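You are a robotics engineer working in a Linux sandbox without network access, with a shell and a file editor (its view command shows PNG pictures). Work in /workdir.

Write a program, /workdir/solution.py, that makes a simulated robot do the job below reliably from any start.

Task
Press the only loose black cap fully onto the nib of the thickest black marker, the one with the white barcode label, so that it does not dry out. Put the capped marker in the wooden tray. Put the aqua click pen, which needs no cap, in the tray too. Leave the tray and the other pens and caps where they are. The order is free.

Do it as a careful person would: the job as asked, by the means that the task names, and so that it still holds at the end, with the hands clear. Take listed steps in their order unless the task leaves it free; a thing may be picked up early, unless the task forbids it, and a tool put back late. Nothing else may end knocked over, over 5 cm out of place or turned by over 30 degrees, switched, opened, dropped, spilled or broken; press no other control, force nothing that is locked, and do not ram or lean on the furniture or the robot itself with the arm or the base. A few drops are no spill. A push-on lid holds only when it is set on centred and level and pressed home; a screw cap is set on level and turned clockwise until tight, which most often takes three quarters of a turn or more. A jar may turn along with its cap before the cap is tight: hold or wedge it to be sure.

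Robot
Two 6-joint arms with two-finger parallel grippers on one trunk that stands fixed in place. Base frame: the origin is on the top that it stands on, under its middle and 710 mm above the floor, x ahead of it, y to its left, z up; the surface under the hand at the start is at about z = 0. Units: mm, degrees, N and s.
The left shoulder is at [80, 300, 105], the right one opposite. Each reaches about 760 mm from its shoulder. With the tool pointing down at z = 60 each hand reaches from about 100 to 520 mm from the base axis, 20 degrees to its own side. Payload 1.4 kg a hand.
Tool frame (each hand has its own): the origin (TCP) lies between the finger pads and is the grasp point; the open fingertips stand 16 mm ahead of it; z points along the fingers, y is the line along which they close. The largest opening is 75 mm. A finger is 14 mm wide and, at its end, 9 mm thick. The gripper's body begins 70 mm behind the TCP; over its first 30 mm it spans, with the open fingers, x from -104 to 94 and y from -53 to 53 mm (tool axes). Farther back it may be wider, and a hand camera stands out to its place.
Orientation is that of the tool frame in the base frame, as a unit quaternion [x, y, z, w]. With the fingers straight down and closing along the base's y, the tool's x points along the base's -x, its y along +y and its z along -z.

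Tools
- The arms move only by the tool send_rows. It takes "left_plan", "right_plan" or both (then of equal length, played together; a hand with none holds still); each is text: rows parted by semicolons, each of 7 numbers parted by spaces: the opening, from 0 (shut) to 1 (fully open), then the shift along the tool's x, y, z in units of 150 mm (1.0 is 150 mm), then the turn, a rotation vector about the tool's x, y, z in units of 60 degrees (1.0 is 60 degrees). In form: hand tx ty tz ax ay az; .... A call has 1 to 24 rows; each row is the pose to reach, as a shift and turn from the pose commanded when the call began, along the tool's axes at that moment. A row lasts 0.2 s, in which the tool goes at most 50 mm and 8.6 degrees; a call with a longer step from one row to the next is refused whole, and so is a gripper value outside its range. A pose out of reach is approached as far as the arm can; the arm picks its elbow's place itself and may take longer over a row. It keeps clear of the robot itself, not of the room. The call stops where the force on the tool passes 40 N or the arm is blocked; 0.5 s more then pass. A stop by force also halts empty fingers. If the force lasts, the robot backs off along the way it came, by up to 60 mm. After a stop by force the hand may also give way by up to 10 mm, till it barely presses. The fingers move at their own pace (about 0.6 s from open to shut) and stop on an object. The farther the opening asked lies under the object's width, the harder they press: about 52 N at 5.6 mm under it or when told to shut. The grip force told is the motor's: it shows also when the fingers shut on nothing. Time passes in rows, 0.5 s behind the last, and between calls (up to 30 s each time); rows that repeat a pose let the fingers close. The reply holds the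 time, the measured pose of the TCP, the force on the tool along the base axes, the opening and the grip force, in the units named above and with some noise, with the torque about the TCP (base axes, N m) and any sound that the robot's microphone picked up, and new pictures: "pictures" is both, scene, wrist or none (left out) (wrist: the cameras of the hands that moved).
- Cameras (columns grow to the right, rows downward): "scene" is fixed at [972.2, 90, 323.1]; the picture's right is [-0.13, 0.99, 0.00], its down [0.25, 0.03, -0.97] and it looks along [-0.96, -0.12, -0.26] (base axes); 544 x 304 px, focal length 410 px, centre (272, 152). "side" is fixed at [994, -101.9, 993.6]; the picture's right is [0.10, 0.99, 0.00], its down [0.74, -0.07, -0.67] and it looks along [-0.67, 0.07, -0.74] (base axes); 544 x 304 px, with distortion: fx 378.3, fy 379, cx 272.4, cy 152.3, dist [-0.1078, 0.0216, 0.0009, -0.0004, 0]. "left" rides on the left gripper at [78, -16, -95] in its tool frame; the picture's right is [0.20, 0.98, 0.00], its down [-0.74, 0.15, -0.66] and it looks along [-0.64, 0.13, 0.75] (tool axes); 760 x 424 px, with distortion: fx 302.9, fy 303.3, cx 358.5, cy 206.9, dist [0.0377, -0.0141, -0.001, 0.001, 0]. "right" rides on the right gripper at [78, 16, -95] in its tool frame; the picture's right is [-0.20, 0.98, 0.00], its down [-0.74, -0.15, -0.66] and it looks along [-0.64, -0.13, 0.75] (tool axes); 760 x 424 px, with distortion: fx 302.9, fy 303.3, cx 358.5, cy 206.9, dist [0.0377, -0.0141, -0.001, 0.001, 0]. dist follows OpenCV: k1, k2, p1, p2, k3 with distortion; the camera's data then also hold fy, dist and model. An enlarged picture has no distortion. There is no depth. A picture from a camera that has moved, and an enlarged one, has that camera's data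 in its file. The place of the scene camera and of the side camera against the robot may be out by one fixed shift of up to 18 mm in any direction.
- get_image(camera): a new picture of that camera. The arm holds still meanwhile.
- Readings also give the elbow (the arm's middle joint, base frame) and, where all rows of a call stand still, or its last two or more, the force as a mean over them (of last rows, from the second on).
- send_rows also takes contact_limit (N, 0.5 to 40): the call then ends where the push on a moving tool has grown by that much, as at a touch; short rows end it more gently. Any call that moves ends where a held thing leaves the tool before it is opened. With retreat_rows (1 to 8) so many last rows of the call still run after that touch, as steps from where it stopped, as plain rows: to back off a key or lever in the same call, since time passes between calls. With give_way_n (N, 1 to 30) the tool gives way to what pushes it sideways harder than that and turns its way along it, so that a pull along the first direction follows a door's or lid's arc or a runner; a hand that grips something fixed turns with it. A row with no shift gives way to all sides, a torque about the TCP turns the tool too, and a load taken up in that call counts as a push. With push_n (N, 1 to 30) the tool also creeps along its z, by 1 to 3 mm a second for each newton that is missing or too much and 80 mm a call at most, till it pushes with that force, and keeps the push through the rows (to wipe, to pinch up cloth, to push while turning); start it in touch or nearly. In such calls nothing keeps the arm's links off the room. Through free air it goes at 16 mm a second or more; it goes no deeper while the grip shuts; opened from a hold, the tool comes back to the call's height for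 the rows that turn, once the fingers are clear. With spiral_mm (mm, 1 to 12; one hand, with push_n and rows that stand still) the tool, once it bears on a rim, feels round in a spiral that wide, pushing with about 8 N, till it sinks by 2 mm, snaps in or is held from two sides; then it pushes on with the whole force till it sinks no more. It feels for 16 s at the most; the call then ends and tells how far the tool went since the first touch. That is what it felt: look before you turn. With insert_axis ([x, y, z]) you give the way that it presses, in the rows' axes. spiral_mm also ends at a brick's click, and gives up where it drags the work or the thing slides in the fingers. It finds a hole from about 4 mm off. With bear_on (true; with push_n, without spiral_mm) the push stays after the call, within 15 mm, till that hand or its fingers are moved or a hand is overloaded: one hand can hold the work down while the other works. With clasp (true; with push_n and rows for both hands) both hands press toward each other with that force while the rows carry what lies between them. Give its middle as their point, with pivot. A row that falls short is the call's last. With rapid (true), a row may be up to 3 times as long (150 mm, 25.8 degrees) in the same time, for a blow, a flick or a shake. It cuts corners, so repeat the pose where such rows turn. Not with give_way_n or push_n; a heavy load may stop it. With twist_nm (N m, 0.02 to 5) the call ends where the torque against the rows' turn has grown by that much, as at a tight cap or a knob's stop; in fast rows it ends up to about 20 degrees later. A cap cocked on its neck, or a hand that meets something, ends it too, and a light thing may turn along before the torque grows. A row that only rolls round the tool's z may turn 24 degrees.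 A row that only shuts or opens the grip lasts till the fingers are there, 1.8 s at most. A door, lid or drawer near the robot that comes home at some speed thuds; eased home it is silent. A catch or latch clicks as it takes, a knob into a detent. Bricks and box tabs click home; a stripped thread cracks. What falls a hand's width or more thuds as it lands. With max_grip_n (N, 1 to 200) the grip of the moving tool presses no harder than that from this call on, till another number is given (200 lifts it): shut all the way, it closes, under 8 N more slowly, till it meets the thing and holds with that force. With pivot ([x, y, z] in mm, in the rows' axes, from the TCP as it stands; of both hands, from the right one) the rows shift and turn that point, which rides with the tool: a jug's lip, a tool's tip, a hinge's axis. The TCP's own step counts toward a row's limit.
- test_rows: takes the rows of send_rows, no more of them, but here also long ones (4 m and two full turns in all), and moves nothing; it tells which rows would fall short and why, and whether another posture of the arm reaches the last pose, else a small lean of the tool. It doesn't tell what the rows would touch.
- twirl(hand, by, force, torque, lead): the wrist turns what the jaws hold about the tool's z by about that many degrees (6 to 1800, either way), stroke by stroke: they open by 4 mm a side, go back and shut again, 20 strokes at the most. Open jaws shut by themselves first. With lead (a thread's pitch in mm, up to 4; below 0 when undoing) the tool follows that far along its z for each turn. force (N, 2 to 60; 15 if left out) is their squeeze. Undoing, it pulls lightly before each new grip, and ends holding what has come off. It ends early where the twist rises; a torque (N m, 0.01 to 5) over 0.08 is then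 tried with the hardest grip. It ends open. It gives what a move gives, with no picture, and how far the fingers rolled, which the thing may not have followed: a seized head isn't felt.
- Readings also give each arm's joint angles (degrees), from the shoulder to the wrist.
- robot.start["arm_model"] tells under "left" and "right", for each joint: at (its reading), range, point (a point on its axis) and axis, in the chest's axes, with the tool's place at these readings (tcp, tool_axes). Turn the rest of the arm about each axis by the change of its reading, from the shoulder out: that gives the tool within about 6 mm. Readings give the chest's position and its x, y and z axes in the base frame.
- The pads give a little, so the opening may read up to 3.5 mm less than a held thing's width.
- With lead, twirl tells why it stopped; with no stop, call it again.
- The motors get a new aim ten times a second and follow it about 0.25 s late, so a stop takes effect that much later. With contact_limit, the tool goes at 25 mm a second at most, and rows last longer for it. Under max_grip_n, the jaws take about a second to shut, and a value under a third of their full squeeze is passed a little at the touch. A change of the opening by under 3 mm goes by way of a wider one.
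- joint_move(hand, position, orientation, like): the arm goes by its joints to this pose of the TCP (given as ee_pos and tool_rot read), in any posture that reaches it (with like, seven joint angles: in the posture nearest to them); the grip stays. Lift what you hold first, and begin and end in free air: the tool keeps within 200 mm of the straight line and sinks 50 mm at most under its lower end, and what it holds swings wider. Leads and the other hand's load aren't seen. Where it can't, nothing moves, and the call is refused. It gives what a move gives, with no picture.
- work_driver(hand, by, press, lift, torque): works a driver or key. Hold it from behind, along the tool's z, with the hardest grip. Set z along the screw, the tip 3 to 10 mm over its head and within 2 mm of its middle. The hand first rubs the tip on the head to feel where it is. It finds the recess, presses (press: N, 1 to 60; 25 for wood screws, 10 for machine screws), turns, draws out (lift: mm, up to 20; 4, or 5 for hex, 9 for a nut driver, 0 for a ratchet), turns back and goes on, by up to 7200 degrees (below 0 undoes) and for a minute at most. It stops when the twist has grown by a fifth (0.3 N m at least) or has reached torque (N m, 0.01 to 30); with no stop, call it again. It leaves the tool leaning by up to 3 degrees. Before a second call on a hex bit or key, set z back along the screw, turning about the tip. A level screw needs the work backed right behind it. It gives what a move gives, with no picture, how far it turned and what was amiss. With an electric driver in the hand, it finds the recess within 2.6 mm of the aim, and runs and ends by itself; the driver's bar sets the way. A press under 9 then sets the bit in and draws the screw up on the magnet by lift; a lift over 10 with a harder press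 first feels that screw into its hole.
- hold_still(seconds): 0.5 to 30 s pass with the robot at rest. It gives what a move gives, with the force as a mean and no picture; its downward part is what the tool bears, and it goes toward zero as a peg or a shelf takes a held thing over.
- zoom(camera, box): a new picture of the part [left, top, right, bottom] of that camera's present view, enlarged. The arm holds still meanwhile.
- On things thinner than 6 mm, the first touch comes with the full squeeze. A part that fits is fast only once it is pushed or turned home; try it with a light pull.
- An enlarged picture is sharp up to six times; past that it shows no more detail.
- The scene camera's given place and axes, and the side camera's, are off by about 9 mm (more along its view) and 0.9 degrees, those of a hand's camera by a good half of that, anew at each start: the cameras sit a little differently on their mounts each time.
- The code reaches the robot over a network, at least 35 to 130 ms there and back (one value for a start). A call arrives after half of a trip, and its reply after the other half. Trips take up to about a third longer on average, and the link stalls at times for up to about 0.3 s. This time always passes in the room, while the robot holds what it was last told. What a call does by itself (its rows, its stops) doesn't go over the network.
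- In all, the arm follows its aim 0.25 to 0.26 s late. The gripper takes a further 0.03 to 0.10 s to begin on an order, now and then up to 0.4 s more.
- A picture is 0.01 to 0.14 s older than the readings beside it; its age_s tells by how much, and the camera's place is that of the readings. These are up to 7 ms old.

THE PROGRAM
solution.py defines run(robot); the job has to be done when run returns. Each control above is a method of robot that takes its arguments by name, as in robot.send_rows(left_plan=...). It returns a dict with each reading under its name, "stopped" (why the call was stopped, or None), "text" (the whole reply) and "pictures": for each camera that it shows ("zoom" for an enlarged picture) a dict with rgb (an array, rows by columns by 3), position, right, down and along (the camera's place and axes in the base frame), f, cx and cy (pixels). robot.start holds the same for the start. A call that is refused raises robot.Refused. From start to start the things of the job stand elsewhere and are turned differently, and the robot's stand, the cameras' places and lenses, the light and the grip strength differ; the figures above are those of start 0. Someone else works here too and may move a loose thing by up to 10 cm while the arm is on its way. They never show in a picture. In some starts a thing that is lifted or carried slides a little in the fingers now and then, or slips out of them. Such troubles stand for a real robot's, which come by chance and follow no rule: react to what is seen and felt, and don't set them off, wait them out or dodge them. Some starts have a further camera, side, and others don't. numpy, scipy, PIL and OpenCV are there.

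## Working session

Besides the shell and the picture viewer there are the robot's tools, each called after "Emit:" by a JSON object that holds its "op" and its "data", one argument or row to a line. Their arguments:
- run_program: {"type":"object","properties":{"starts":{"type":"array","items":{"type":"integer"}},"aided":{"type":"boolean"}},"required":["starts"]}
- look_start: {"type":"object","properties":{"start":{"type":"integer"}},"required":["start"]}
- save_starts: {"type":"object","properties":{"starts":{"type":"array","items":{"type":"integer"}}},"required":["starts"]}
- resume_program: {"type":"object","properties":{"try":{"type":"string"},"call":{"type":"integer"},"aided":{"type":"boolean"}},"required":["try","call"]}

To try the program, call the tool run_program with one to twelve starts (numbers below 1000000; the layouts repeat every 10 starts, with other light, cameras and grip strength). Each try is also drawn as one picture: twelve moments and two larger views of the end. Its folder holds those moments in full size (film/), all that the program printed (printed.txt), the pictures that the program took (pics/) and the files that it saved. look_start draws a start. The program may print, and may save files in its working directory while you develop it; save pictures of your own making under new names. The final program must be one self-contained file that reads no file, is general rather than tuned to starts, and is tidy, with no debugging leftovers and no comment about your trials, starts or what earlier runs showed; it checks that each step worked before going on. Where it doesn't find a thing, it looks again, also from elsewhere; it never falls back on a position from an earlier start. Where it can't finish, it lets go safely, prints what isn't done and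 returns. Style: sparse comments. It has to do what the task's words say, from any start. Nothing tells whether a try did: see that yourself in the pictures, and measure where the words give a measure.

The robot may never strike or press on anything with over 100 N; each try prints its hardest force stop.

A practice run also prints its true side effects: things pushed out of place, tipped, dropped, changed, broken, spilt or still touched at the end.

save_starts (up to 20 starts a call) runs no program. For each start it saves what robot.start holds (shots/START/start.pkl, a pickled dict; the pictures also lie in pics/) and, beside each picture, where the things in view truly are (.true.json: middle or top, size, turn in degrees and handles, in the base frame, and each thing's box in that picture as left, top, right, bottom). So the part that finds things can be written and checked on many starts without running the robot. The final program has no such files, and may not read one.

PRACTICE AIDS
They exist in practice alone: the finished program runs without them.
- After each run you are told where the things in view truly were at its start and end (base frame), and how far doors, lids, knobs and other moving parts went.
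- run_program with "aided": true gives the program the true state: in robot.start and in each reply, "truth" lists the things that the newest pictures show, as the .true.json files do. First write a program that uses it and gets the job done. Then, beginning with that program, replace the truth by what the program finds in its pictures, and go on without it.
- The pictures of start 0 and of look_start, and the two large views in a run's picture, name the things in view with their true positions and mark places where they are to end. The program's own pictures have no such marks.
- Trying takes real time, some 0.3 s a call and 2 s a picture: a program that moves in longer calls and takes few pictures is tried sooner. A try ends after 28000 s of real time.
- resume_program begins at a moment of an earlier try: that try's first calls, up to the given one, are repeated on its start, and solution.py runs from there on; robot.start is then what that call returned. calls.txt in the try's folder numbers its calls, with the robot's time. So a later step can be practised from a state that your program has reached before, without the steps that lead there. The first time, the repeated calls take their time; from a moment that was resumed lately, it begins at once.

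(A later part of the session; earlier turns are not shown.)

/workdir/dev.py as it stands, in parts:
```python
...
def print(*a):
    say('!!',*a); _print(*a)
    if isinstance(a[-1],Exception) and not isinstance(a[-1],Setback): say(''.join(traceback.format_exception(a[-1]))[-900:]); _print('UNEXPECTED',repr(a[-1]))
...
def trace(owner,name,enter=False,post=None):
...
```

View /workdir/v/m.png

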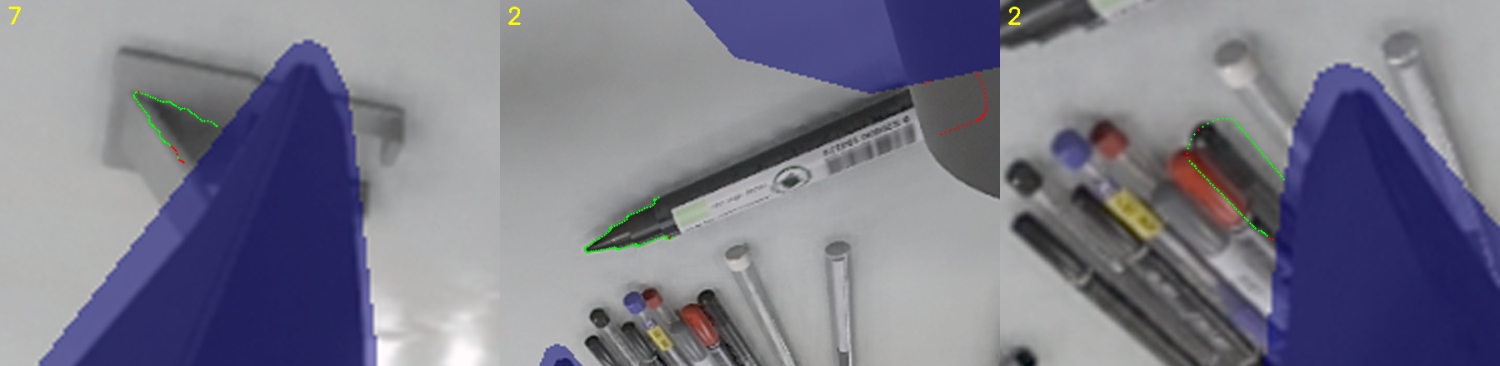

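```bash
cd /workdir && cat > t49.py <<'E'
import glob,re,collections
acc=collections.defaultdict(list); rej=collections.defaultdict(list)
for d in sorted(glob.glob('runs/028*')+glob.glob('runs/03[04-9]*')+glob.glob('runs/0[4-9]*')):
    try: L=open(d+'/trace.txt').read().split('\n')
    except: continue
    qs=[]
    for l in L:
        m=re.search(r' match \[([\d.]+) (Ax\(.*?\))',l)
        if m: qs.append((float(m.group(1)),m.group(2),re.search(r' p(\d+)',l).group(1)))
        m=re.search(r'examine (capped marker|marker|cap) (None|Ax)',l)
        if m and qs:
            if m.group(2)=='Ax': acc[m.group(1)].append(max(qs[-2:])[0])
            else: rej[m.group(1)].append((max(qs),d[5:]))
        if 'examine' in l or 'look_down' in l or '> find' in l or 'check_tray' in l: qs=[]
for k in acc:
    print(k,'accepted',len(acc[k]),sorted(acc[k])[:8]); print('  rejected',len(rej[k]))
    for r in sorted(rej[k],reverse=True)[:5]: print('    ',r)
E
python3 t49.py
```

```text
marker accepted 102 [0.7, 0.7, 0.7, 0.72, 0.74, 0.76, 0.77, 0.77]
  rejected 28
     ((0.69, 'Ax([413 -31   7] az-162 el2)', '96'), '028_start51')
     ((0.69, 'Ax([154 265  20] az88 el1)', '73'), '028_start51')
     ((0.69, 'Ax([113 143  16] az72 el-5)', '64'), '028_start49')
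     ((0.69, 'Ax([113 143  16] az72 el-5)', '12'), '028_start49')
     ((0.69, 'Ax([113 141  14] az72 el-3)', '30'), '028_start49')
cap accepted 52 [0.51, 0.52, 0.55, 0.55, 0.56, 0.56, 0.56, 0.56]
  rejected 8
     ((0.69, 'Ax([356 156   3] az-177 el-2)', '21'), '034_start58')
     ((0.65, 'Ax([291 115 -11] az-177 el4)', '23'), '034_start58')
     ((0.6, 'Ax([395 285   2] az154 el-12)', '37'), '036_start79')
     ((0.6, 'Ax([337 126  28] az2 el-1)', '35'), '034_start58')
     ((0.6, 'Ax([336 124  28] az1 el-0)', '42'), '034_start58')
capped marker accepted 125 [0.77, 0.77, 0.78, 0.78, 0.78, 0.79, 0.79, 0.79]
  rejected 0
```

```bash
cd /workdir && ls && wc -l main.py src/*.py && cat build.sh
```

```text
__pycache__
b3_before.txt
bench.py
bench2.py
bench3.py
bench4.py
build.sh
cmp.py
collect.py
dev.py
e1.py
e2.py
e3.py
e4.py
e5.py
e6.py
e7.py
e8.py
e9.py
ed.py
endv.py
exp.py
fitdata.pkl
hint.py
kin.py
lib.py
lm.py
main.py
mont.py
o1.txt
o2.txt
off.py
pics
pv.py
rows.pkl
runs
s1.py
s2.py
s3.py
s4.py
s5.py
s6.py
s7.py
s8.py
s9.py
shots
sm.sh
solution.py
src
start0
t1.py
t10.py
t11.py
t12.py
t13.py
t14.py
t15.py
t16.py
t17.py
t18.py
t19.py
t2.py
t20.py
t21.py
t22.py
t23.py
t24.py
t25.py
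t26.py
t27.py
t28.py
t29.py
t3.py
t30.py
t31.py
t32.py
t33.py
t34.py
t35.py
t36.py
t37.py
t38.py
t39.py
t4.py
t40.py
t41.py
t42.py
t43.py
t44.py
t45.py
t46.pkl
t46.py
t47.py
t48.py
t49.py
t5.py
t6.py
t7.py
t8.py
t9.py
tr.sh
v
vis.py
  1538 main.py
   317 src/p1.py
   494 src/p2.py
   230 src/p3.py
   497 src/p4.py
  3076 total
cd /workdir; cat src/p?.py > main.py; cat main.py dev.py > solution.py; python3 -c "import solution"; wc -l main.py
```

```bash
cd /workdir && cat src/p4.py
```

```text
# ---------------------------------------------------------------- the job

# A grasp is a hand and the direction, in its tool frame, in which the thing's stations grow.
EASY_GRASPS = [(hand, pitched(sign, pitch)) for pitch in (0, 12, -15) for hand in HANDS for sign in (1, -1)]
FAR_GRASPS = [(hand, pitched(sign, pitch)) for pitch in (24, 34) for hand in HANDS for sign in (1, -1)]
CAP_GRASPS = [('right', pitched(-1, pitch)) for pitch in (-15, -8, -22, 0)]
NIB_GRASPS = [('left', pitched(1, pitch)) for pitch in (12, 22, 0)]
ASIDE = (0, 60, -60, 120, -120, 160, -160)
ROLLS = (0, 10, -10, 20, -20, 30, -30)
CAP_LEAN = 45
MIDDLE = np.array([270, -20, 0.0])
SURE = {CAP: .8, MARKER: .7, CAPPED: .7, PEN: .8, TRAY: .8}


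def hold_of(thing, direction, station=None):
    """Where a thing that rests on the table comes to lie in a hand whose fingertips touch the table."""
    return Axis.through(np.array([0, 0, 16.5 - thing.radius]), direction, station or thing.grip)


def flat_distance(a, b):
    return norm((a - b)[:2])


def beside(line):
    """Where the marker waits, clear of the hand that brings the cap."""
    return line.moved(80 * np.cross(line.direction, UP) + 24 * line.direction)


def tray_frame(tray):
    along = level(tray.direction)
    return tray.at(TRAY.grip), np.column_stack([along, np.cross(UP, along), UP])


def lies_in(tray, thing, axis):
    ends = axis.to_tool(*tray_frame(tray)).at(np.array([.1, .9]) * thing.length)
    return (np.abs(ends[:, :2]) < np.array([TRAY.length, TRAY_WIDTH]) / 2 - TRAY_WALL + 3).all()


class Job:
    def __init__(self, robot):
        self.rig = Rig(robot)
        self.eyes = Eyes(self.rig)
        self.seen = self.rig.last_seen
        self.surveyed = self.capped = False
        self.capping_tries = self.failed_couplings = 0
        self.missed_at = []
        self.stowed = {}  # each with its offset from the tray's middle

    # ------------------------------------------------------------ looking

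    def park(self, hand):
        self.rig.opening[hand] = 1.0
        self.rig.travel(hand, *parking_pose(hand), room=15)

    def viewpoint(self, spot, distance, hands, wish, first_roll):
        """A (hand, position, rotation) from which the camera has the spot in view, or else comes nearest to that."""
        arms = self.rig.arms
        for _ in range(25):
            options = [(*wish, 0)] if wish and wish[0] in hands else []
            for pitch, aside, hand, roll in product((0, 14), ASIDE, hands, (first_roll, 0, 40, -40, 80, -80, 105, -105)):
                options.append((hand, aligned(pitched(1, pitch), turn(UP, roll) @ level(arms[hand].base - spot)), aside))
            for hand, R, aside in options:
                p = spot - R @ [-22, aside, distance]
                if p[0] > 80 and arms[hand].ease(p, R) > 10:
                    return hand, p, R
            spot = spot + 30 * level([300, 170 * SIDE[hands[0]] + .1, 0] - spot)
        raise Setback('no place to look from')

    def overlook(self, spot, distance, hands=HANDS, wish=None, first_roll=0):
        """Bring a free hand's camera over a spot; wish is a (hand, rotation) to try first. Returns the hand."""
        rig = self.rig
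        hands = sorted((hand for hand in hands if not rig.held[hand]), key=lambda hand: norm(rig.arms[hand].base - spot))
        if not hands:
            raise Setback('no hand is free to look')
        hand, p, R = self.viewpoint(at_height(spot, 8), distance, hands, wish, first_roll)
        rig.opening[hand] = 1.0
        rig.travel(hand, p, R)
        return hand

    def survey(self):
        """Calibrate the cameras, map the table and note where each thing seems to lie."""
        rig, best = self.rig, {}
        for hand in HANDS:
            rig.rise(hand, 148)
        for hand in HANDS:
            self.park(hand)
        for hand in HANDS:
            for k, (x, y) in enumerate([(330, 130), (170, 170), (200, 20), (330, 260), (400, 60), (260, 100)]):
                if k > 2 and len(self.eyes.mounts[hand]) > 2:
                    break
                spot = np.array([x, y * SIDE[hand], 0.0])
                self.overlook(spot, 142, [hand])
                view = self.eyes.look(hand)
                for thing in (CAP, MARKER, PEN, TRAY):
                    if best.get(thing, 0) < .9:
                        for quality, axis in sightings(view, thing, spot, 240)[:1]:
                            if quality > best.get(thing, .45):
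                                best[thing], self.seen[thing] = quality, axis
            self.park(hand)
        self.surveyed = True

    def examine(self, thing, axis, grasps):
        """Look closely at a lead, following it if it has moved. Returns the thing's axis, or None."""
        doubts = 0
        for _ in range(6):
            spot = axis.at(thing.length / 2)
            grasp = None if doubts or thing is TRAY else next(self.ways_to_take(thing, axis, grasps), None)
            wish = grasp and (grasp[0], aligned(grasp[1].direction, axis.settled(0).direction, grasp[2]))
            if wish and angle(wish[1][:, 2], -UP) > 18:
                wish = None
            hand = self.overlook(spot, 142 if thing is TRAY else 118, wish=wish, first_roll=-40 * doubts)
            view = self.eyes.look(hand)
            found = sightings(view, thing, spot, 135)
            if not found or found[0][0] < .4:
                return None
            quality, axis = found[0]
            if flat_distance(axis.at(thing.length / 2), spot) > 40:
                continue
            if thing.black:
                quality, axis = best_match(self.eyes.look(hand, axis, (0, thing.length), 20), thing, axis, 8)
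            if quality > SURE[thing]:
                self.seen[thing] = axis = axis.settled(thing.grip)
                return axis
            doubts += 1
            if doubts > 1 or quality < .35:
                break
        return None

    def find(self, thing, grasps=()):
        """Search the table, beginning where the thing was last seen."""
        origin, tried = MIDDLE, []
        if thing in self.seen:
            origin = self.seen[thing].at(thing.grip)
            axis = self.examine(thing, self.seen[thing], grasps)
            if axis:
                return axis
        unseen = np.array([(x, y, 8.0) for x in range(80, 561, 40) for y in range(-400, 401, 40)])
        reach = np.min([np.linalg.norm(unseen - arm.base, axis=1) for arm in self.rig.arms.values()], 0)
        unseen = np.array(sorted(unseen[(reach > 45) & (reach < 560)], key=lambda spot: flat_distance(spot, origin)))
        while len(unseen):
            spot = unseen[0]
            view = self.eyes.look(self.overlook(spot, 142))
            unseen = unseen[1:][~view.covers(unseen[1:], 25)]
            for quality, lead in sightings(view, thing, spot, 240)[:2]:
                place = lead.at(thing.length / 2)
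                if quality > .45 and (quality > .85 or all(flat_distance(place, other) > 40 for other in tried)):
                    tried.append(place)
                    axis = self.examine(thing, lead, grasps)
                    if axis:
                        return axis
        raise NotFound(thing)

    # ------------------------------------------------------------ picking up and putting down

    def freedom(self, hand, hold, axis, station, roll=0):
        """How freely the hand can come down to bring a held axis onto the given one."""
        arm = self.rig.arms[hand]
        p, R = pose_for(hold, axis.settled(station), station, roll)
        low = arm.ease(p, R)
        return low if low < 0 else min(low, 3 * arm.ease(at_height(p, CARRY_HEIGHT), R))

    def ways_to_take(self, thing, axis, wanted):
        """Yields (hand, hold, roll): the wanted grasps, the easy ones of a free hand, then any that has room."""
        spare = sorted(EASY_GRASPS + FAR_GRASPS, key=lambda grasp: bool(self.rig.held[grasp[0]]))
        for grasps, margin in ((wanted, 10), (wanted, 7), (spare, 14)):
            for hand, direction in grasps:
                if self.freedom(hand, hold_of(thing, direction), axis, thing.grip) > margin:
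                    yield hand, hold_of(thing, direction), 0
        stations = [s for s in (thing.grip, 36, thing.length - 30, 24, thing.length - 16) if 15 < s < thing.length - 15]
        ranked = []
        for roll, station, (hand, direction) in product(ROLLS[:5], stations, spare):
            hold = hold_of(thing, direction, station)
            freedom = self.freedom(hand, hold, axis, thing.grip, roll)
            if freedom > 0:
                awkward = .2 * abs(roll) + .05 * abs(station - thing.grip) + 8 * abs(direction[2])
                ranked.append((awkward - min(freedom, 20), (hand, hold, roll)))
        yield from (way for _, way in sorted(ranked, key=lambda entry: entry[0]))

    def look_down(self, hand, thing, axis, reach):
        """The thing's axis seen from just above it, or None if it is no longer there."""
        if thing.black:
            view = self.eyes.look(hand, axis, (0, thing.length), reach + 8)
            quality, seen = match(view, thing, axis, reach)
            return seen.settled(thing.grip) if quality > .55 else None
        for quality, seen in sightings(self.eyes.look(hand), thing, axis.at(thing.grip), 80):
            if quality > .7 and flat_distance(seen.at(thing.grip), axis.at(thing.grip)) < 40:
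                return seen.along(axis.direction, thing.length)
        return None

    def pick(self, thing, hand, hold, roll):
        """Take the thing from where it was last seen; returns whether it is held."""
        rig, axis = self.rig, self.seen[thing]
        for step, rise in enumerate((36, 20, 20, 20, 20)):
            p, R = pose_for(hold, axis, thing.grip, roll)
            p = p + rise * UP
            # Stand back far enough for the near end to be in the picture.
            ends = axis.to_tool(p, R).at(np.array([0, thing.length]))
            p = p + 1.2 * max(*(ends @ [1, 0, .1] - (51 if step else 43)), 0) * level(R[:, 0])
            rig.opening[hand] = (2 * thing.radius + (20 if step else 36)) / FULL_OPENING
            (rig.glide if step else rig.travel)(hand, p, R)
            before, axis = axis, self.look_down(hand, thing, axis, 12 if step else 24)
            if axis is None:
                rig.rise(hand, CARRY_HEIGHT)
                return False
            self.seen[thing] = axis
            if step and flat_distance(axis.at(thing.grip), before.at(thing.grip)) < 4:
                break
        p, R = pose_for(hold, axis, thing.grip, roll)
        rig.glide(hand, p + 12 * UP, R, step=8)
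        lower_finger = (thing.radius + 12) * abs(R[2, 1])
        if flat_distance(rig.pose(hand)[0], p) < 7 and rig.touch_down(hand, p[2] + lower_finger) < (8 if thing.black else 16):
            if lower_finger > 2:
                rig.grip(hand, 2 * thing.radius + 5)
                rig.touch_down(hand, rig.pose(hand)[0][2])
            rig.grip(hand, 0)
            if -5 < rig.gap(hand) - 2 * thing.radius < (3.5 if thing is CAP else 1.2):
                rig.held[hand] = thing, hold
                self.eyes.mark(thing, axis, bare=True)
                rig.rise(hand, CARRY_HEIGHT)
                return True
            rig.grip(hand, 2 * thing.radius + 20)
        rig.rise(hand, CARRY_HEIGHT)
        return False

    def lower(self, hand, p):
        rig = self.rig
        rig.glide(hand, p + 22 * UP, step=12)
        return rig.touch_down(hand, p[2])

    def let_go(self, hand):
        rig = self.rig
        self.eyes.mark(rig.held[hand][0], rig.held_axis(hand), bare=False)
        rig.forget_hold(hand)
        rig.grip(hand, rig.gap(hand) + 13)
        rig.rise(hand, CARRY_HEIGHT)

    def lay_aside(self, hand, grasps=()):
        """Lay the held thing on bare table, where one of the given grasps can take it."""
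        rig = self.rig
        thing, hold = rig.held[hand]
        azimuths = range(0, 360, 20)
        stations = np.linspace(0, thing.length, 7) - thing.grip
        ranked = self.eyes.roomiest([np.outer(stations, heading(azimuth)) for azimuth in azimuths], rig.pose(hand)[0])
        for k, spot in ranked[:3000:3]:
            axis = Axis.through(at_height(spot, thing.radius), heading(azimuths[k]), thing.grip)
            if self.freedom(hand, hold, axis, thing.grip) > 16 and (not grasps or any(
                    self.freedom(taker, hold_of(thing, direction), axis, thing.grip) > 26 for taker, direction in grasps[:2])):
                p, R = pose_for(hold, axis, thing.grip)
                rig.travel(hand, at_height(p, CARRY_HEIGHT), R)
                self.lower(hand, p)
                return self.let_go(hand)
        raise Setback(f'no bare place for the {thing.name}')

    def fetch(self, thing, wanted):
        """Get the thing into one of the wanted grasps, if need be by way of a better place. Returns the hand."""
        for _ in range(9):
            axis = self.find(thing, wanted)
            misses = sum(flat_distance(place, axis.at(thing.grip)) < 30 for place in self.missed_at)
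            ways = list(islice(self.ways_to_take(thing, axis, wanted), misses + 1))
            if not ways:
                raise Setback(f'the {thing.name} lies out of reach')
            hand, hold, roll = ways[misses % len(ways)]
            if self.rig.held[hand]:
                self.lay_aside(hand)
            self.missed_at.append(axis.at(thing.grip))
            if self.pick(thing, hand, hold, roll):
                self.missed_at.clear()
                if roll == 0 and any(hand == taker and np.allclose(hold.origin, hold_of(thing, way).origin) for taker, way in wanted):
                    return hand
                self.lay_aside(hand, wanted)
        raise Setback(f'the {thing.name} could not be picked up')

    # ------------------------------------------------------------ capping

    def capping_line(self):
        """A level line from the cap's mouth along the marker, over bare table as the right camera sees it.

        The hands lean to either side of it; also returns the left one's lean.
        """
        rig = self.rig
        line = Axis(np.array([0, 0, CARRY_HEIGHT]), heading((170, 160, 150)[self.capping_tries % 3]))
        cap_hold, marker_hold = rig.held['right'][1], rig.held['left'][1]
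        p, R = pose_for(cap_hold, line.flipped(0), 0, CAP_LEAN)
        for lean in range(CAP_LEAN, 70, 4):
            left = carried(HAND_SPHERES[1:], *pose_for(marker_hold, line, 0, lean))
            if clearance(left, carried(HAND_SPHERES[1:], p, R)) > 38:
                break
        camera = p + R @ self.eyes.lens['right'].position
        watched = line.at(np.linspace(-15, 45, 5))
        backdrop = camera + (watched - camera) * camera[2] / (camera[2] - line.origin[2])
        for _, spot in self.eyes.roomiest([np.vstack([backdrop, line.at(np.linspace(-35, 90, 6))])], MIDDLE):
            there = line.moved(spot)
            stops = [(there, -15, 22), (there, SHOULDER, 22), (beside(there), 0, 10)]
            if rig.arms['right'].ease(p + spot, R) > 22 and all(
                    rig.arms['left'].ease(*pose_for(marker_hold, way, depth, lean)) > margin for way, depth, margin in stops):
                return there, lean
        raise Setback('no place to put the cap on')

    def put_cap_on(self):
        rig = self.rig
        self.capping_tries += 1
        for _ in range(2):
            for hand, thing, grasps in (('left', MARKER, NIB_GRASPS), ('right', CAP, CAP_GRASPS)):
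                if not rig.held[hand]:
                    self.fetch(thing, grasps)
        if not (rig.held['left'] and rig.held['right']):
            raise Setback('marker and cap could not both be picked up')
        line, lean = self.capping_line()
        coupling = Coupling(rig, self.eyes)
        p, R = pose_for(rig.held['left'][1], line, 6, lean)
        aside = pose_for(rig.held['left'][1], beside(line), 0, lean)[0]
        rig.travel('left', aside, R)
        rig.travel('right', *pose_for(rig.held['right'][1], line.flipped(0), 0, CAP_LEAN), room=15)
        if not coupling.see_cap(self.eyes.look('right', coupling.cap(), (0, 25), 20, show_held=True), 12):
            self.lay_aside('right', CAP_GRASPS)
            raise Setback('the cap is not held well')
        rig.glide('right', *pose_for(rig.held['right'][1], line.flipped(0), 0, CAP_LEAN))
        try:
            rig.glide('left', p + 40 * np.cross(line.direction, rig.pose('right')[1][:, 1]), R, step=9)
            coupling.line_up()
            coupling.seat()
            coupling.press(must_snap=self.failed_couplings < 3)
        except Setback:
            coupling.draw_back(20)
            rig.glide('left', aside, R, step=9)
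            self.failed_couplings += 1
            if self.failed_couplings % 2 == 0:
                self.empty_hands()
            raise
        self.capped = True
        hold = rig.held['left'][1]
        rig.held = {'left': (CAPPED, Axis.through(hold.at(SHOULDER), hold.direction, CAP.length)), 'right': None}
        rig.grip('right', 42)
        p, R = rig.pose('right')
        rig.glide('right', p - 55 * R[:, 2], step=10)
        self.park('right')

    # ------------------------------------------------------------ the tray

    def berths(self, thing, tray):
        """(cost, axis, roll) for laying the thing along the tray; a free lane and an upright hand come first."""
        along = level(tray.direction)
        across = np.cross(UP, along)
        middle = tray.at(TRAY.grip) + (4 + thing.radius - TRAY.radius) * UP
        taken = [offset @ across for other, offset in self.stowed.items() if other is not thing]
        options = []
        for lane, shift, sign, roll in product((18, -18, 0), (0, 16, -16), (1, -1), ROLLS):
            crowding = sum(max(30 - abs(lane - other), 0) for other in taken)
            cost = 1.5 * crowding + 8 * (lane == 0) + .3 * abs(shift) + .5 * abs(roll)
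            options.append((cost, Axis.through(middle + lane * across + shift * along, sign * along, thing.length / 2), roll))
        return sorted(options, key=lambda option: option[0])

    def berth_for(self, hand, hold, thing, tray, margin, limit=np.inf):
        return next(((berth, roll) for cost, berth, roll in self.berths(thing, tray)
                     if cost <= limit and self.freedom(hand, hold, berth, thing.grip, roll) > margin), None)

    def stow(self, thing):
        rig = self.rig
        tray = self.find(TRAY)
        least = self.berths(thing, tray)[0][0]
        for choice, margin, cost in ((EASY_GRASPS, 14, 0), (EASY_GRASPS, 10, 16), (FAR_GRASPS, 10, 16), (EASY_GRASPS + FAR_GRASPS, 5, 99)):
            grasps = [(hand, direction) for hand, direction in choice
                      if self.berth_for(hand, hold_of(thing, direction), thing, tray, margin, least + cost)]
            if grasps:
                break
        else:
            raise Setback('the tray is out of reach')
        hand = next((hand for hand in HANDS if rig.held[hand]), None)
        if hand and not self.berth_for(hand, rig.held[hand][1], thing, tray, margin, least + cost):
            self.lay_aside(hand, grasps)
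            hand = None
        if not hand and lies_in(tray, thing, self.find(thing, grasps)):
            return
        self.lay_in_tray(hand or self.fetch(thing, grasps), tray, margin)

    def lay_in_tray(self, hand, tray, margin):
        """Come down in stages, each time with a fresh look at the tray."""
        rig = self.rig
        (thing, hold), low, berth = rig.held[hand], False, None
        for _ in range(7):
            if berth is None:
                berth, roll = self.berth_for(hand, hold, thing, tray, margin) or self.berth_for(hand, hold, thing, tray, 2) or (None, 0)
                if berth is None:
                    raise Setback('the tray has moved out of reach')
            p, R = pose_for(hold, berth, thing.grip, roll)
            if low:
                rig.glide(hand, at_height(p, rig.pose(hand)[0][2]), R, step=15)
                rig.glide(hand, p + 32 * UP, step=15)
            else:
                # Shifted towards the camera's side, so that one end of the tray shows.
                above = [at_height(p, CARRY_HEIGHT + 6) + shift * level(R[:, 0]) for shift in (60, 40, 0)]
                rig.travel(hand, next((p for p in above if rig.arms[hand].ease(p, R) > 10), above[-1]), R)
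            found = sightings(self.eyes.look(hand), TRAY, tray.at(TRAY.grip), 120)
            if not found or found[0][0] < .6:
                rig.rise(hand, CARRY_HEIGHT)
                raise Setback('the tray is not where it was')
            before, tray = tray, found[0][1].along(tray.direction, TRAY.length)
            self.seen[TRAY] = tray
            still = flat_distance(tray.at(TRAY.grip), before.at(TRAY.grip)) < 14 and angle(tray.direction, before.direction) < 8
            berth = berth.to_tool(*tray_frame(before)).to_base(*tray_frame(tray))
            if low and still:
                p = pose_for(hold, berth, thing.grip, roll)[0]
                rig.glide(hand, p + 32 * UP)
                if flat_distance(rig.pose(hand)[0], p) < 10 and self.lower(hand, p) < 13:
                    return self.let_go(hand)
                still = False
            low = still
            if not still:
                berth = None
        raise Setback(f'the {thing.name} could not be laid in the tray')

    def check_tray(self, things):
        """Note which of the things are seen lying wholly inside the tray."""
        self.stowed = {}
        tray = self.find(TRAY)
        middle, across = tray.at(TRAY.grip), np.cross(UP, level(tray.direction))
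        hand = min(HANDS, key=lambda hand: norm(self.rig.arms[hand].base - middle))
        across *= np.copysign(1, across @ (self.rig.arms[hand].base - middle))
        for roll in (0, 60, -60):
            wish = hand, aligned(pitched(1, 0), turn(UP, roll) @ across)
            view = self.eyes.look(self.overlook(middle, 125, [hand], wish, roll))
            for (_, tray), thing in product(sightings(view, TRAY, middle, 60), things - set(self.stowed)):
                for quality, axis in sightings(view, thing, middle, 75)[:1]:
                    if thing.black and quality < SURE[thing]:
                        quality, axis = best_match(self.eyes.look(hand, axis, (0, thing.length), 20), thing, axis, 8)
                    if quality > SURE[thing] - .08 and lies_in(tray, thing, axis):
                        self.stowed[thing] = axis.at(thing.length / 2) - tray.at(TRAY.grip)
                        self.seen[thing] = axis.settled(thing.grip)
            if things <= set(self.stowed):
                break

    # ------------------------------------------------------------ the whole

    def work(self):
        if not self.surveyed:
            self.survey()
        if not self.capped and self.capping_tries < 9:
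            self.put_cap_on()
        if not self.capped:
            self.empty_hands()
        wanted = [CAPPED, PEN] if self.capped else [PEN]
        for thing in sorted(wanted, key=lambda thing: not any(held and held[0] is thing for held in self.rig.held.values())):
            if thing not in self.stowed:
                self.stow(thing)
                self.check_tray({thing, *self.stowed})
        if len(self.stowed) < len(wanted):
            raise Setback('not all is seen in the tray')

    def empty_hands(self):
        for hand in HANDS:
            if self.rig.held[hand]:
                self.lay_aside(hand)

    def recover(self, setback):
        rig = self.rig
        for hand in HANDS:
            if not rig.held[hand] and rig.gap(hand) < 15:
                rig.grip(hand, 40)
            rig.rise(hand, CARRY_HEIGHT)
        if isinstance(setback, NotFound):
            self.empty_hands()
            if setback.thing is CAPPED:
                self.find(MARKER)
                self.capped = False
            elif setback.thing in (CAP, MARKER) and any('snap' in sound for sound in rig.sounds):
                self.find(CAPPED)
                self.capped = True

    def finish(self):
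        """Put down what is still held and take the hands away."""
        for _ in range(4):
            try:
                self.empty_hands()
                for hand in HANDS:
                    self.park(hand)
                return
            except Exception as setback:
                print('Setback:', setback)


def run(robot):
    job, setback = Job(robot), None
    for _ in range(16):
        try:
            if setback:
                job.recover(setback)
            job.work()
            break
        except Exception as error:
            setback = error
            print('Setback:', error)
    job.finish()
    undone = ['the marker is not capped'] * (not job.capped)
    undone += [f'the {thing.name} is not in the tray' for thing in (CAPPED, PEN) if thing not in job.stowed]
    print('Not done: ' + '; '.join(undone) if undone else 'Done: the capped marker and the aqua pen lie in the tray.')
```

```bash
cd /workdir && cat src/p1.py
```

```text
"""Cap the thick marker, then lay it and the aqua pen in the wooden tray. Units: mm, degrees, N."""
from dataclasses import dataclass
from itertools import islice, product

import cv2
import numpy as np
from scipy.ndimage import map_coordinates
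from scipy.optimize import least_squares
from scipy.spatial.transform import Rotation as Rot

HANDS = ('left', 'right')
OTHER = {'left': 'right', 'right': 'left'}
SIDE = {'left': 1, 'right': -1}
UP = np.array([0, 0, 1.0])
FULL_OPENING = 75.0
CARRY_HEIGHT = 72.0
WRIST = np.array([-44, 0, -165.0])


class Setback(Exception):
    """A step did not work; the job goes on from what is then seen and held."""


class NotFound(Setback):
    def __init__(self, thing):
        super().__init__(f'the {thing.name} is not found')
        self.thing = thing


# ---------------------------------------------------------------- geometry

def norm(v):
    return np.linalg.norm(v)


def unit(v):
    return np.asarray(v, float) / norm(v)


def level(v):
    return unit([v[0], v[1], 0])


def heading(azimuth):
    return np.array([np.cos(np.radians(azimuth)), np.sin(np.radians(azimuth)), 0])


def turn(axis, degrees):
    return Rot.from_rotvec(unit(axis) * degrees, degrees=True).as_matrix()


def angle(a, b):
    return np.degrees(np.arccos(np.clip(unit(a) @ unit(b), -1, 1)))


def at_height(p, z):
    return np.array([p[0], p[1], z], float)


def triad(a, towards):
    a = unit(a)
    u = unit(towards - a * (a @ towards))
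    return np.column_stack([a, u, np.cross(a, u)])


def pitched(sign, pitch):
    """Tool direction of a level axis between the pads; a positive pitch lowers the camera's side."""
    return sign * np.array([np.cos(np.radians(pitch)), 0, -np.sin(np.radians(pitch))])


def aligned(in_tool, direction, roll=0.0):
    """Tool rotation that takes in_tool to direction, the hand upright and then rolled about it."""
    return turn(direction, roll) @ triad(direction, UP) @ triad(in_tool, -UP).T


# ---------------------------------------------------------------- arms

# Collision spheres (x, y, z, radius): hand and jaws in the tool frame, foot plates and trunk in the base frame.
HAND_SPHERES = np.array([(-4, 0, 4, 19), (-27, 0, -49, 31), (-44, 0, -125, 38), (29, 0, -117, 22), (84, 0, -117, 27)]
                        + [(x, y, z, r) for x, z, r in ((-68, -80, 33), (-22, -72, 37)) for y in (-32, 32)], float)
JAW_SPHERES = np.array([(x, side * y, z, r) for side in (1, -1) for x, y, z, r in (
    (-3, 26, 7, 10), (-32, 31, -1, 4), (-49, 35, -23, 8), (-6, 39, -38, 12), (-88, 41, -56, 11))], float)
PLATE_SPHERES = np.array([(62, 232, 45, 49), (62, -232, 45, 49), (62, 368, 45, 49), (62, -368, 45, 49)], float)
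TRUNK_SPHERES = np.array([(0, 0, 28, 58)] + [(0, 0, z, 20) for z in range(90, 560, 25)], float)
LINKS = len(JAW_SPHERES) + len(HAND_SPHERES)


def carried(spheres, p, R):
    return np.c_[p + spheres[:, :3] @ R.T, spheres[:, 3]]


def clearance(a, b):
    return (np.linalg.norm(a[:, None, :3] - b[:, :3], axis=2) - a[:, 3:] - b[:, 3]).min()


def parking_pose(hand):
    return np.array([290, 270 * SIDE[hand], 150.0]), aligned(pitched(1, 0), heading(180))


class Arm:
    def __init__(self, model, chest):
        self.live = [i for i, axis in enumerate(model['axis']) if norm(axis) > .5]
        self.home = np.array(model['at'])[self.live]
        self.low, self.high = np.array(model['range'])[self.live].T
        self.points = np.array(model['point'])[self.live] + chest
        self.axes = np.array([unit(model['axis'][i]) for i in self.live])
        self.tcp = np.array(model['tcp']) + chest
        self.tool = Rot.from_matrix(np.array(model['tool_axes']).T).as_matrix()
        self.base = at_height(self.points[0], 0)
        feet = [(self.base[0], side * self.base[1], z, 50) for side in (1, -1) for z in (20, 70)]
        self.fixtures = np.vstack([TRUNK_SPHERES, feet, [(self.base[0], -self.base[1], z, 60) for z in (110, 160)]])

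    def forward(self, q):
        """Tool position and rotation, and each joint's point and axis."""
        R, t, points, axes = np.eye(3), np.zeros(3), [], []
        turns = Rot.from_rotvec(self.axes * (q - self.home)[:, None], degrees=True).as_matrix()
        for point, axis, Q in zip(self.points, self.axes, turns):
            points.append(R @ point + t)
            axes.append(R @ axis)
            t, R = t + R @ (point - Q @ point), R @ Q
        return R @ self.tcp + t, R @ self.tool, np.array(points), np.array(axes)

    def solve(self, p, R, q=None):
        """Joint angles for a pose, and the degrees left to the nearest limit (below 0: out of reach)."""
        if q is None:
            wrist = p + R @ WRIST - self.base
            q = self.home.copy()
            q[0] = np.degrees(np.arctan2(wrist[1], wrist[0])) * self.axes[0, 2]
        for _ in range(40):
            p1, R1, points, axes = self.forward(q)
            error = np.r_[p - p1, 200 * Rot.from_matrix(R @ R1.T).as_rotvec()]
            if norm(error) < .1:
                return q, np.minimum(q - self.low, self.high - q).min()
            J = np.vstack([np.cross(axes, p1 - points).T, 200 * axes.T])
            step = np.degrees(np.linalg.solve(J.T @ J + 100 * np.eye(6), J.T @ error))
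            moved = np.clip(q + step * min(1, 25 / np.abs(step).max()), self.low, self.high)
            if norm(moved - q) < 1e-3:
                break
            q = moved
        return q, -1.0

    def spheres(self, q):
        p, R, points, _ = self.forward(q)
        links = np.vstack([np.linspace(points[1], points[2], 7), np.linspace(points[2], points[3], 7), points[4:]])
        return np.vstack([carried(JAW_SPHERES, p, R), carried(HAND_SPHERES, p, R), np.c_[links, np.full(len(links), 51)]])

    def room(self, spheres):
        """Clearance of the hand from the trunk, the arms' feet and its own upper arm."""
        jaws, hand, links = np.split(spheres, [len(JAW_SPHERES), LINKS])
        return min(clearance(hand, np.vstack([self.fixtures, links[:5]])), clearance(jaws, PLATE_SPHERES))

    def ease(self, p, R):
        """How freely the arm takes a pose: the lesser of joint margin and room for the hand."""
        if norm(p + R @ WRIST - self.base) > 630:
            return -1.0
        q, margin = self.solve(p, R)
        return margin if margin < 0 else min(margin, self.room(self.spheres(q)))

    def sweep(self, q0, q1, pace):
        """Joint-space path, a row a step, with the tool's height changing evenly; and the spheres swept."""
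        count = 2
        while True:
            joints = np.linspace(q0, q1, count + 1)
            poses = [self.forward(q)[:2] for q in joints]
            heights = np.linspace(poses[0][0][2], poses[-1][0][2], count + 1)
            poses = [(at_height(p, z), R) for (p, R), z in zip(poses, heights)]
            steps = [(norm(b[0] - a[0]), np.degrees(Rot.from_matrix(a[1].T @ b[1]).magnitude())) for a, b in zip(poses, poses[1:])]
            excess = np.max(np.divide(steps, pace))
            if excess <= 1:
                return poses[1:], np.array([self.spheres(q) for q in joints[1:]])
            count = max(count + 1, int(count * excess))


class Rig:
    """The robot's controls in base-frame terms, with the latest readings."""

    def __init__(self, robot):
        self.robot = robot
        self.state = dict(robot.start)
        chest = np.array(self.state['chest position'])
        self.arms = {hand: Arm(self.state['arm_model'][hand], chest) for hand in HANDS}
        self.opening = dict.fromkeys(HANDS, 1.0)
        self.held = dict.fromkeys(HANDS)  # (thing, its axis in the tool frame)
        self.last_seen = {}
        self.sounds = []

    def pose(self, hand):
        return np.array(self.state[hand + '_ee_pos'], float), Rot.from_quat(self.state[hand + '_tool_rot']).as_matrix()

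    def joints(self, hand):
        return np.array(self.state[hand + '_joint angles'], float)[self.arms[hand].live]

    def gap(self, hand):
        return self.state[hand + '_finger_gap']

    def spheres(self, hand):
        return self.arms[hand].spheres(self.joints(hand))

    def pace(self, hand):
        """Millimetres and degrees to a row; slowest with the bare marker, which has no clip to stop it rolling."""
        if not self.held[hand]:
            return 36, 6
        return (9 if self.held[hand][0] is MARKER else 20), 3.6

    def note(self, reply):
        self.state.update(reply)
        self.sounds += [line for line in reply['text'].splitlines() if 'heard' in line]
        for hand in HANDS:
            if self.held[hand] and self.gap(hand) < .9 * self.held[hand][0].radius:
                thing = self.forget_hold(hand)
                raise Setback(f'the {thing.name} slipped from the {hand} hand')

    def held_axis(self, hand):
        return self.held[hand][1].to_base(*self.pose(hand))

    def forget_hold(self, hand):
        thing, axis = self.held[hand][0], self.held_axis(hand)
        self.last_seen[thing] = Axis.through(at_height(axis.at(thing.grip), thing.radius), axis.direction, thing.grip).settled(thing.grip)
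        self.held[hand] = None
        return thing

    def play(self, paths, origins=None, **options):
        """Follow equally long lists of poses; returns whether a contact_limit ended it."""
        origins = origins or {hand: self.pose(hand) for hand in paths}
        count = len(next(iter(paths.values())))
        for first in range(0, count, 24):
            plans = {}
            for hand, path in paths.items():
                p0, R0 = path[first - 1] if first else origins[hand]
                rows = [(self.opening[hand], *(R0.T @ (p - p0) / 150),
                         *(Rot.from_matrix(R0.T @ R).as_rotvec(degrees=True) / 60)) for p, R in path[first:first + 24]]
                plans[hand + '_plan'] = '; '.join(' '.join('%.5f' % v for v in row) for row in rows)
            self.note(self.robot.send_rows(**plans, **options))
            if self.state['stopped']:
                if 'contact_limit' in options:
                    return True
                raise Setback(self.state['stopped'])
        return False

    def glide(self, hand, p, R=None, step=25.0, **options):
        """Straight move."""
        p0, R0 = self.pose(hand)
        spin = Rot.from_matrix(np.eye(3) if R is None else R0.T @ R).as_rotvec()
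        count = int(np.ceil(max(norm(p - p0) / step, np.degrees(norm(spin)) / 5, 1)))
        path = [(p0 + (p - p0) * t, R0 @ Rot.from_rotvec(spin * t).as_matrix()) for t in np.arange(1, count + 1) / count]
        return self.play({hand: path}, **options)

    def travel(self, hand, p, R, room=50):
        """Rise, swing over clear of the trunk and the other arm, and come down."""
        arm = self.arms[hand]
        p0, R0 = self.pose(hand)
        height = max(p0[2], p[2], CARRY_HEIGHT)
        if arm.solve(at_height(p0, height), R0, self.joints(hand))[1] >= 0:
            self.rise(hand, height)
        else:
            self.rise(hand, CARRY_HEIGHT)
        goal, margin = arm.solve(at_height(p, height), R)
        if margin < 0:
            goal, margin = arm.solve(p, R)
        if margin < 0:
            raise Setback('a pose is out of reach')
        start = self.joints(hand)
        routes = [[start, goal]]
        for azimuth in (-25, 0):
            # Roll the wrist out in front, away from the trunk.
            via = arm.solve(at_height(arm.base + 330 * heading(azimuth * SIDE[hand]), height), R)[0]
            routes.append([start, np.r_[via[:5], start[5]], np.r_[via[:5], goal[5]], goal])
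        tried = []
        for route in routes:
            legs = [arm.sweep(a, b, self.pace(hand)) for a, b in zip(route, route[1:])]
            swept = np.vstack([leg[1] for leg in legs])
            tried.append((min(map(arm.room, swept)), sum((leg[0] for leg in legs), []), swept))
            if tried[-1][0] > min(10, arm.room(swept[0]), arm.room(swept[-1])) - 1:
                break
        _, path, swept = max(tried, key=lambda route: route[0])
        self.make_room(OTHER[hand], swept.reshape(-1, 4), p, room)
        self.play({hand: path})
        if norm(self.pose(hand)[0] - p) > 3:
            self.glide(hand, p, R)
        if norm(self.pose(hand)[0] - p) > 25:
            raise Setback(f'the {hand} arm fell short')

    def make_room(self, hand, swept, goal, room):
        """Draw an arm back to its corner, and on outwards, until it is clear of the swept spheres and the goal."""
        arm, start = self.arms[hand], self.joints(hand)
        corner = np.r_[arm.solve(*parking_pose(hand))[0][:5], start[5]]
        outwards = corner + np.eye(6)[0] * 80 * SIDE[hand] * arm.axes[0, 2]
        stops = np.vstack([np.linspace(start, corner, 6), np.linspace(corner, outwards, 9)[1:]])
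        gaps = [min(clearance(arm.spheres(q), swept) - room, SIDE[hand] * (arm.forward(q)[0] - goal)[1] - 50, 0) for q in stops]
        stop = np.argmax(gaps - np.arange(len(stops)))
        if stop:
            self.rise(hand, CARRY_HEIGHT)
            self.play({hand: arm.sweep(self.joints(hand), stops[stop], self.pace(hand))[0]})

    def rise(self, hand, height):
        p = self.pose(hand)[0]
        if p[2] < height - 8:
            self.glide(hand, at_height(p, height), step=15)

    def touch_down(self, hand, expected):
        """Lower the hand until it bears on something; returns how far above the expected height that is."""
        for limit in (4, 6, 6, 6):
            before = self.pose(hand)[0]
            touched = self.glide(hand, at_height(before, min(expected - 14, before[2] - 10)), step=3, contact_limit=limit)
            z = self.pose(hand)[0][2]
            if touched and (z < expected + 4 or z > before[2] - 1.5 and limit > 4):
                break
        return z - expected

    def grip(self, hand, gap):
        self.opening[hand] = gap / FULL_OPENING
        self.play({hand: [self.pose(hand)]})

    def picture(self, hand, box=None):
        if box is None:
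            return self.robot.get_image(camera=hand)['pictures'][hand]
        return self.robot.zoom(camera=hand, box=[int(v) for v in box])['pictures']['zoom']
```

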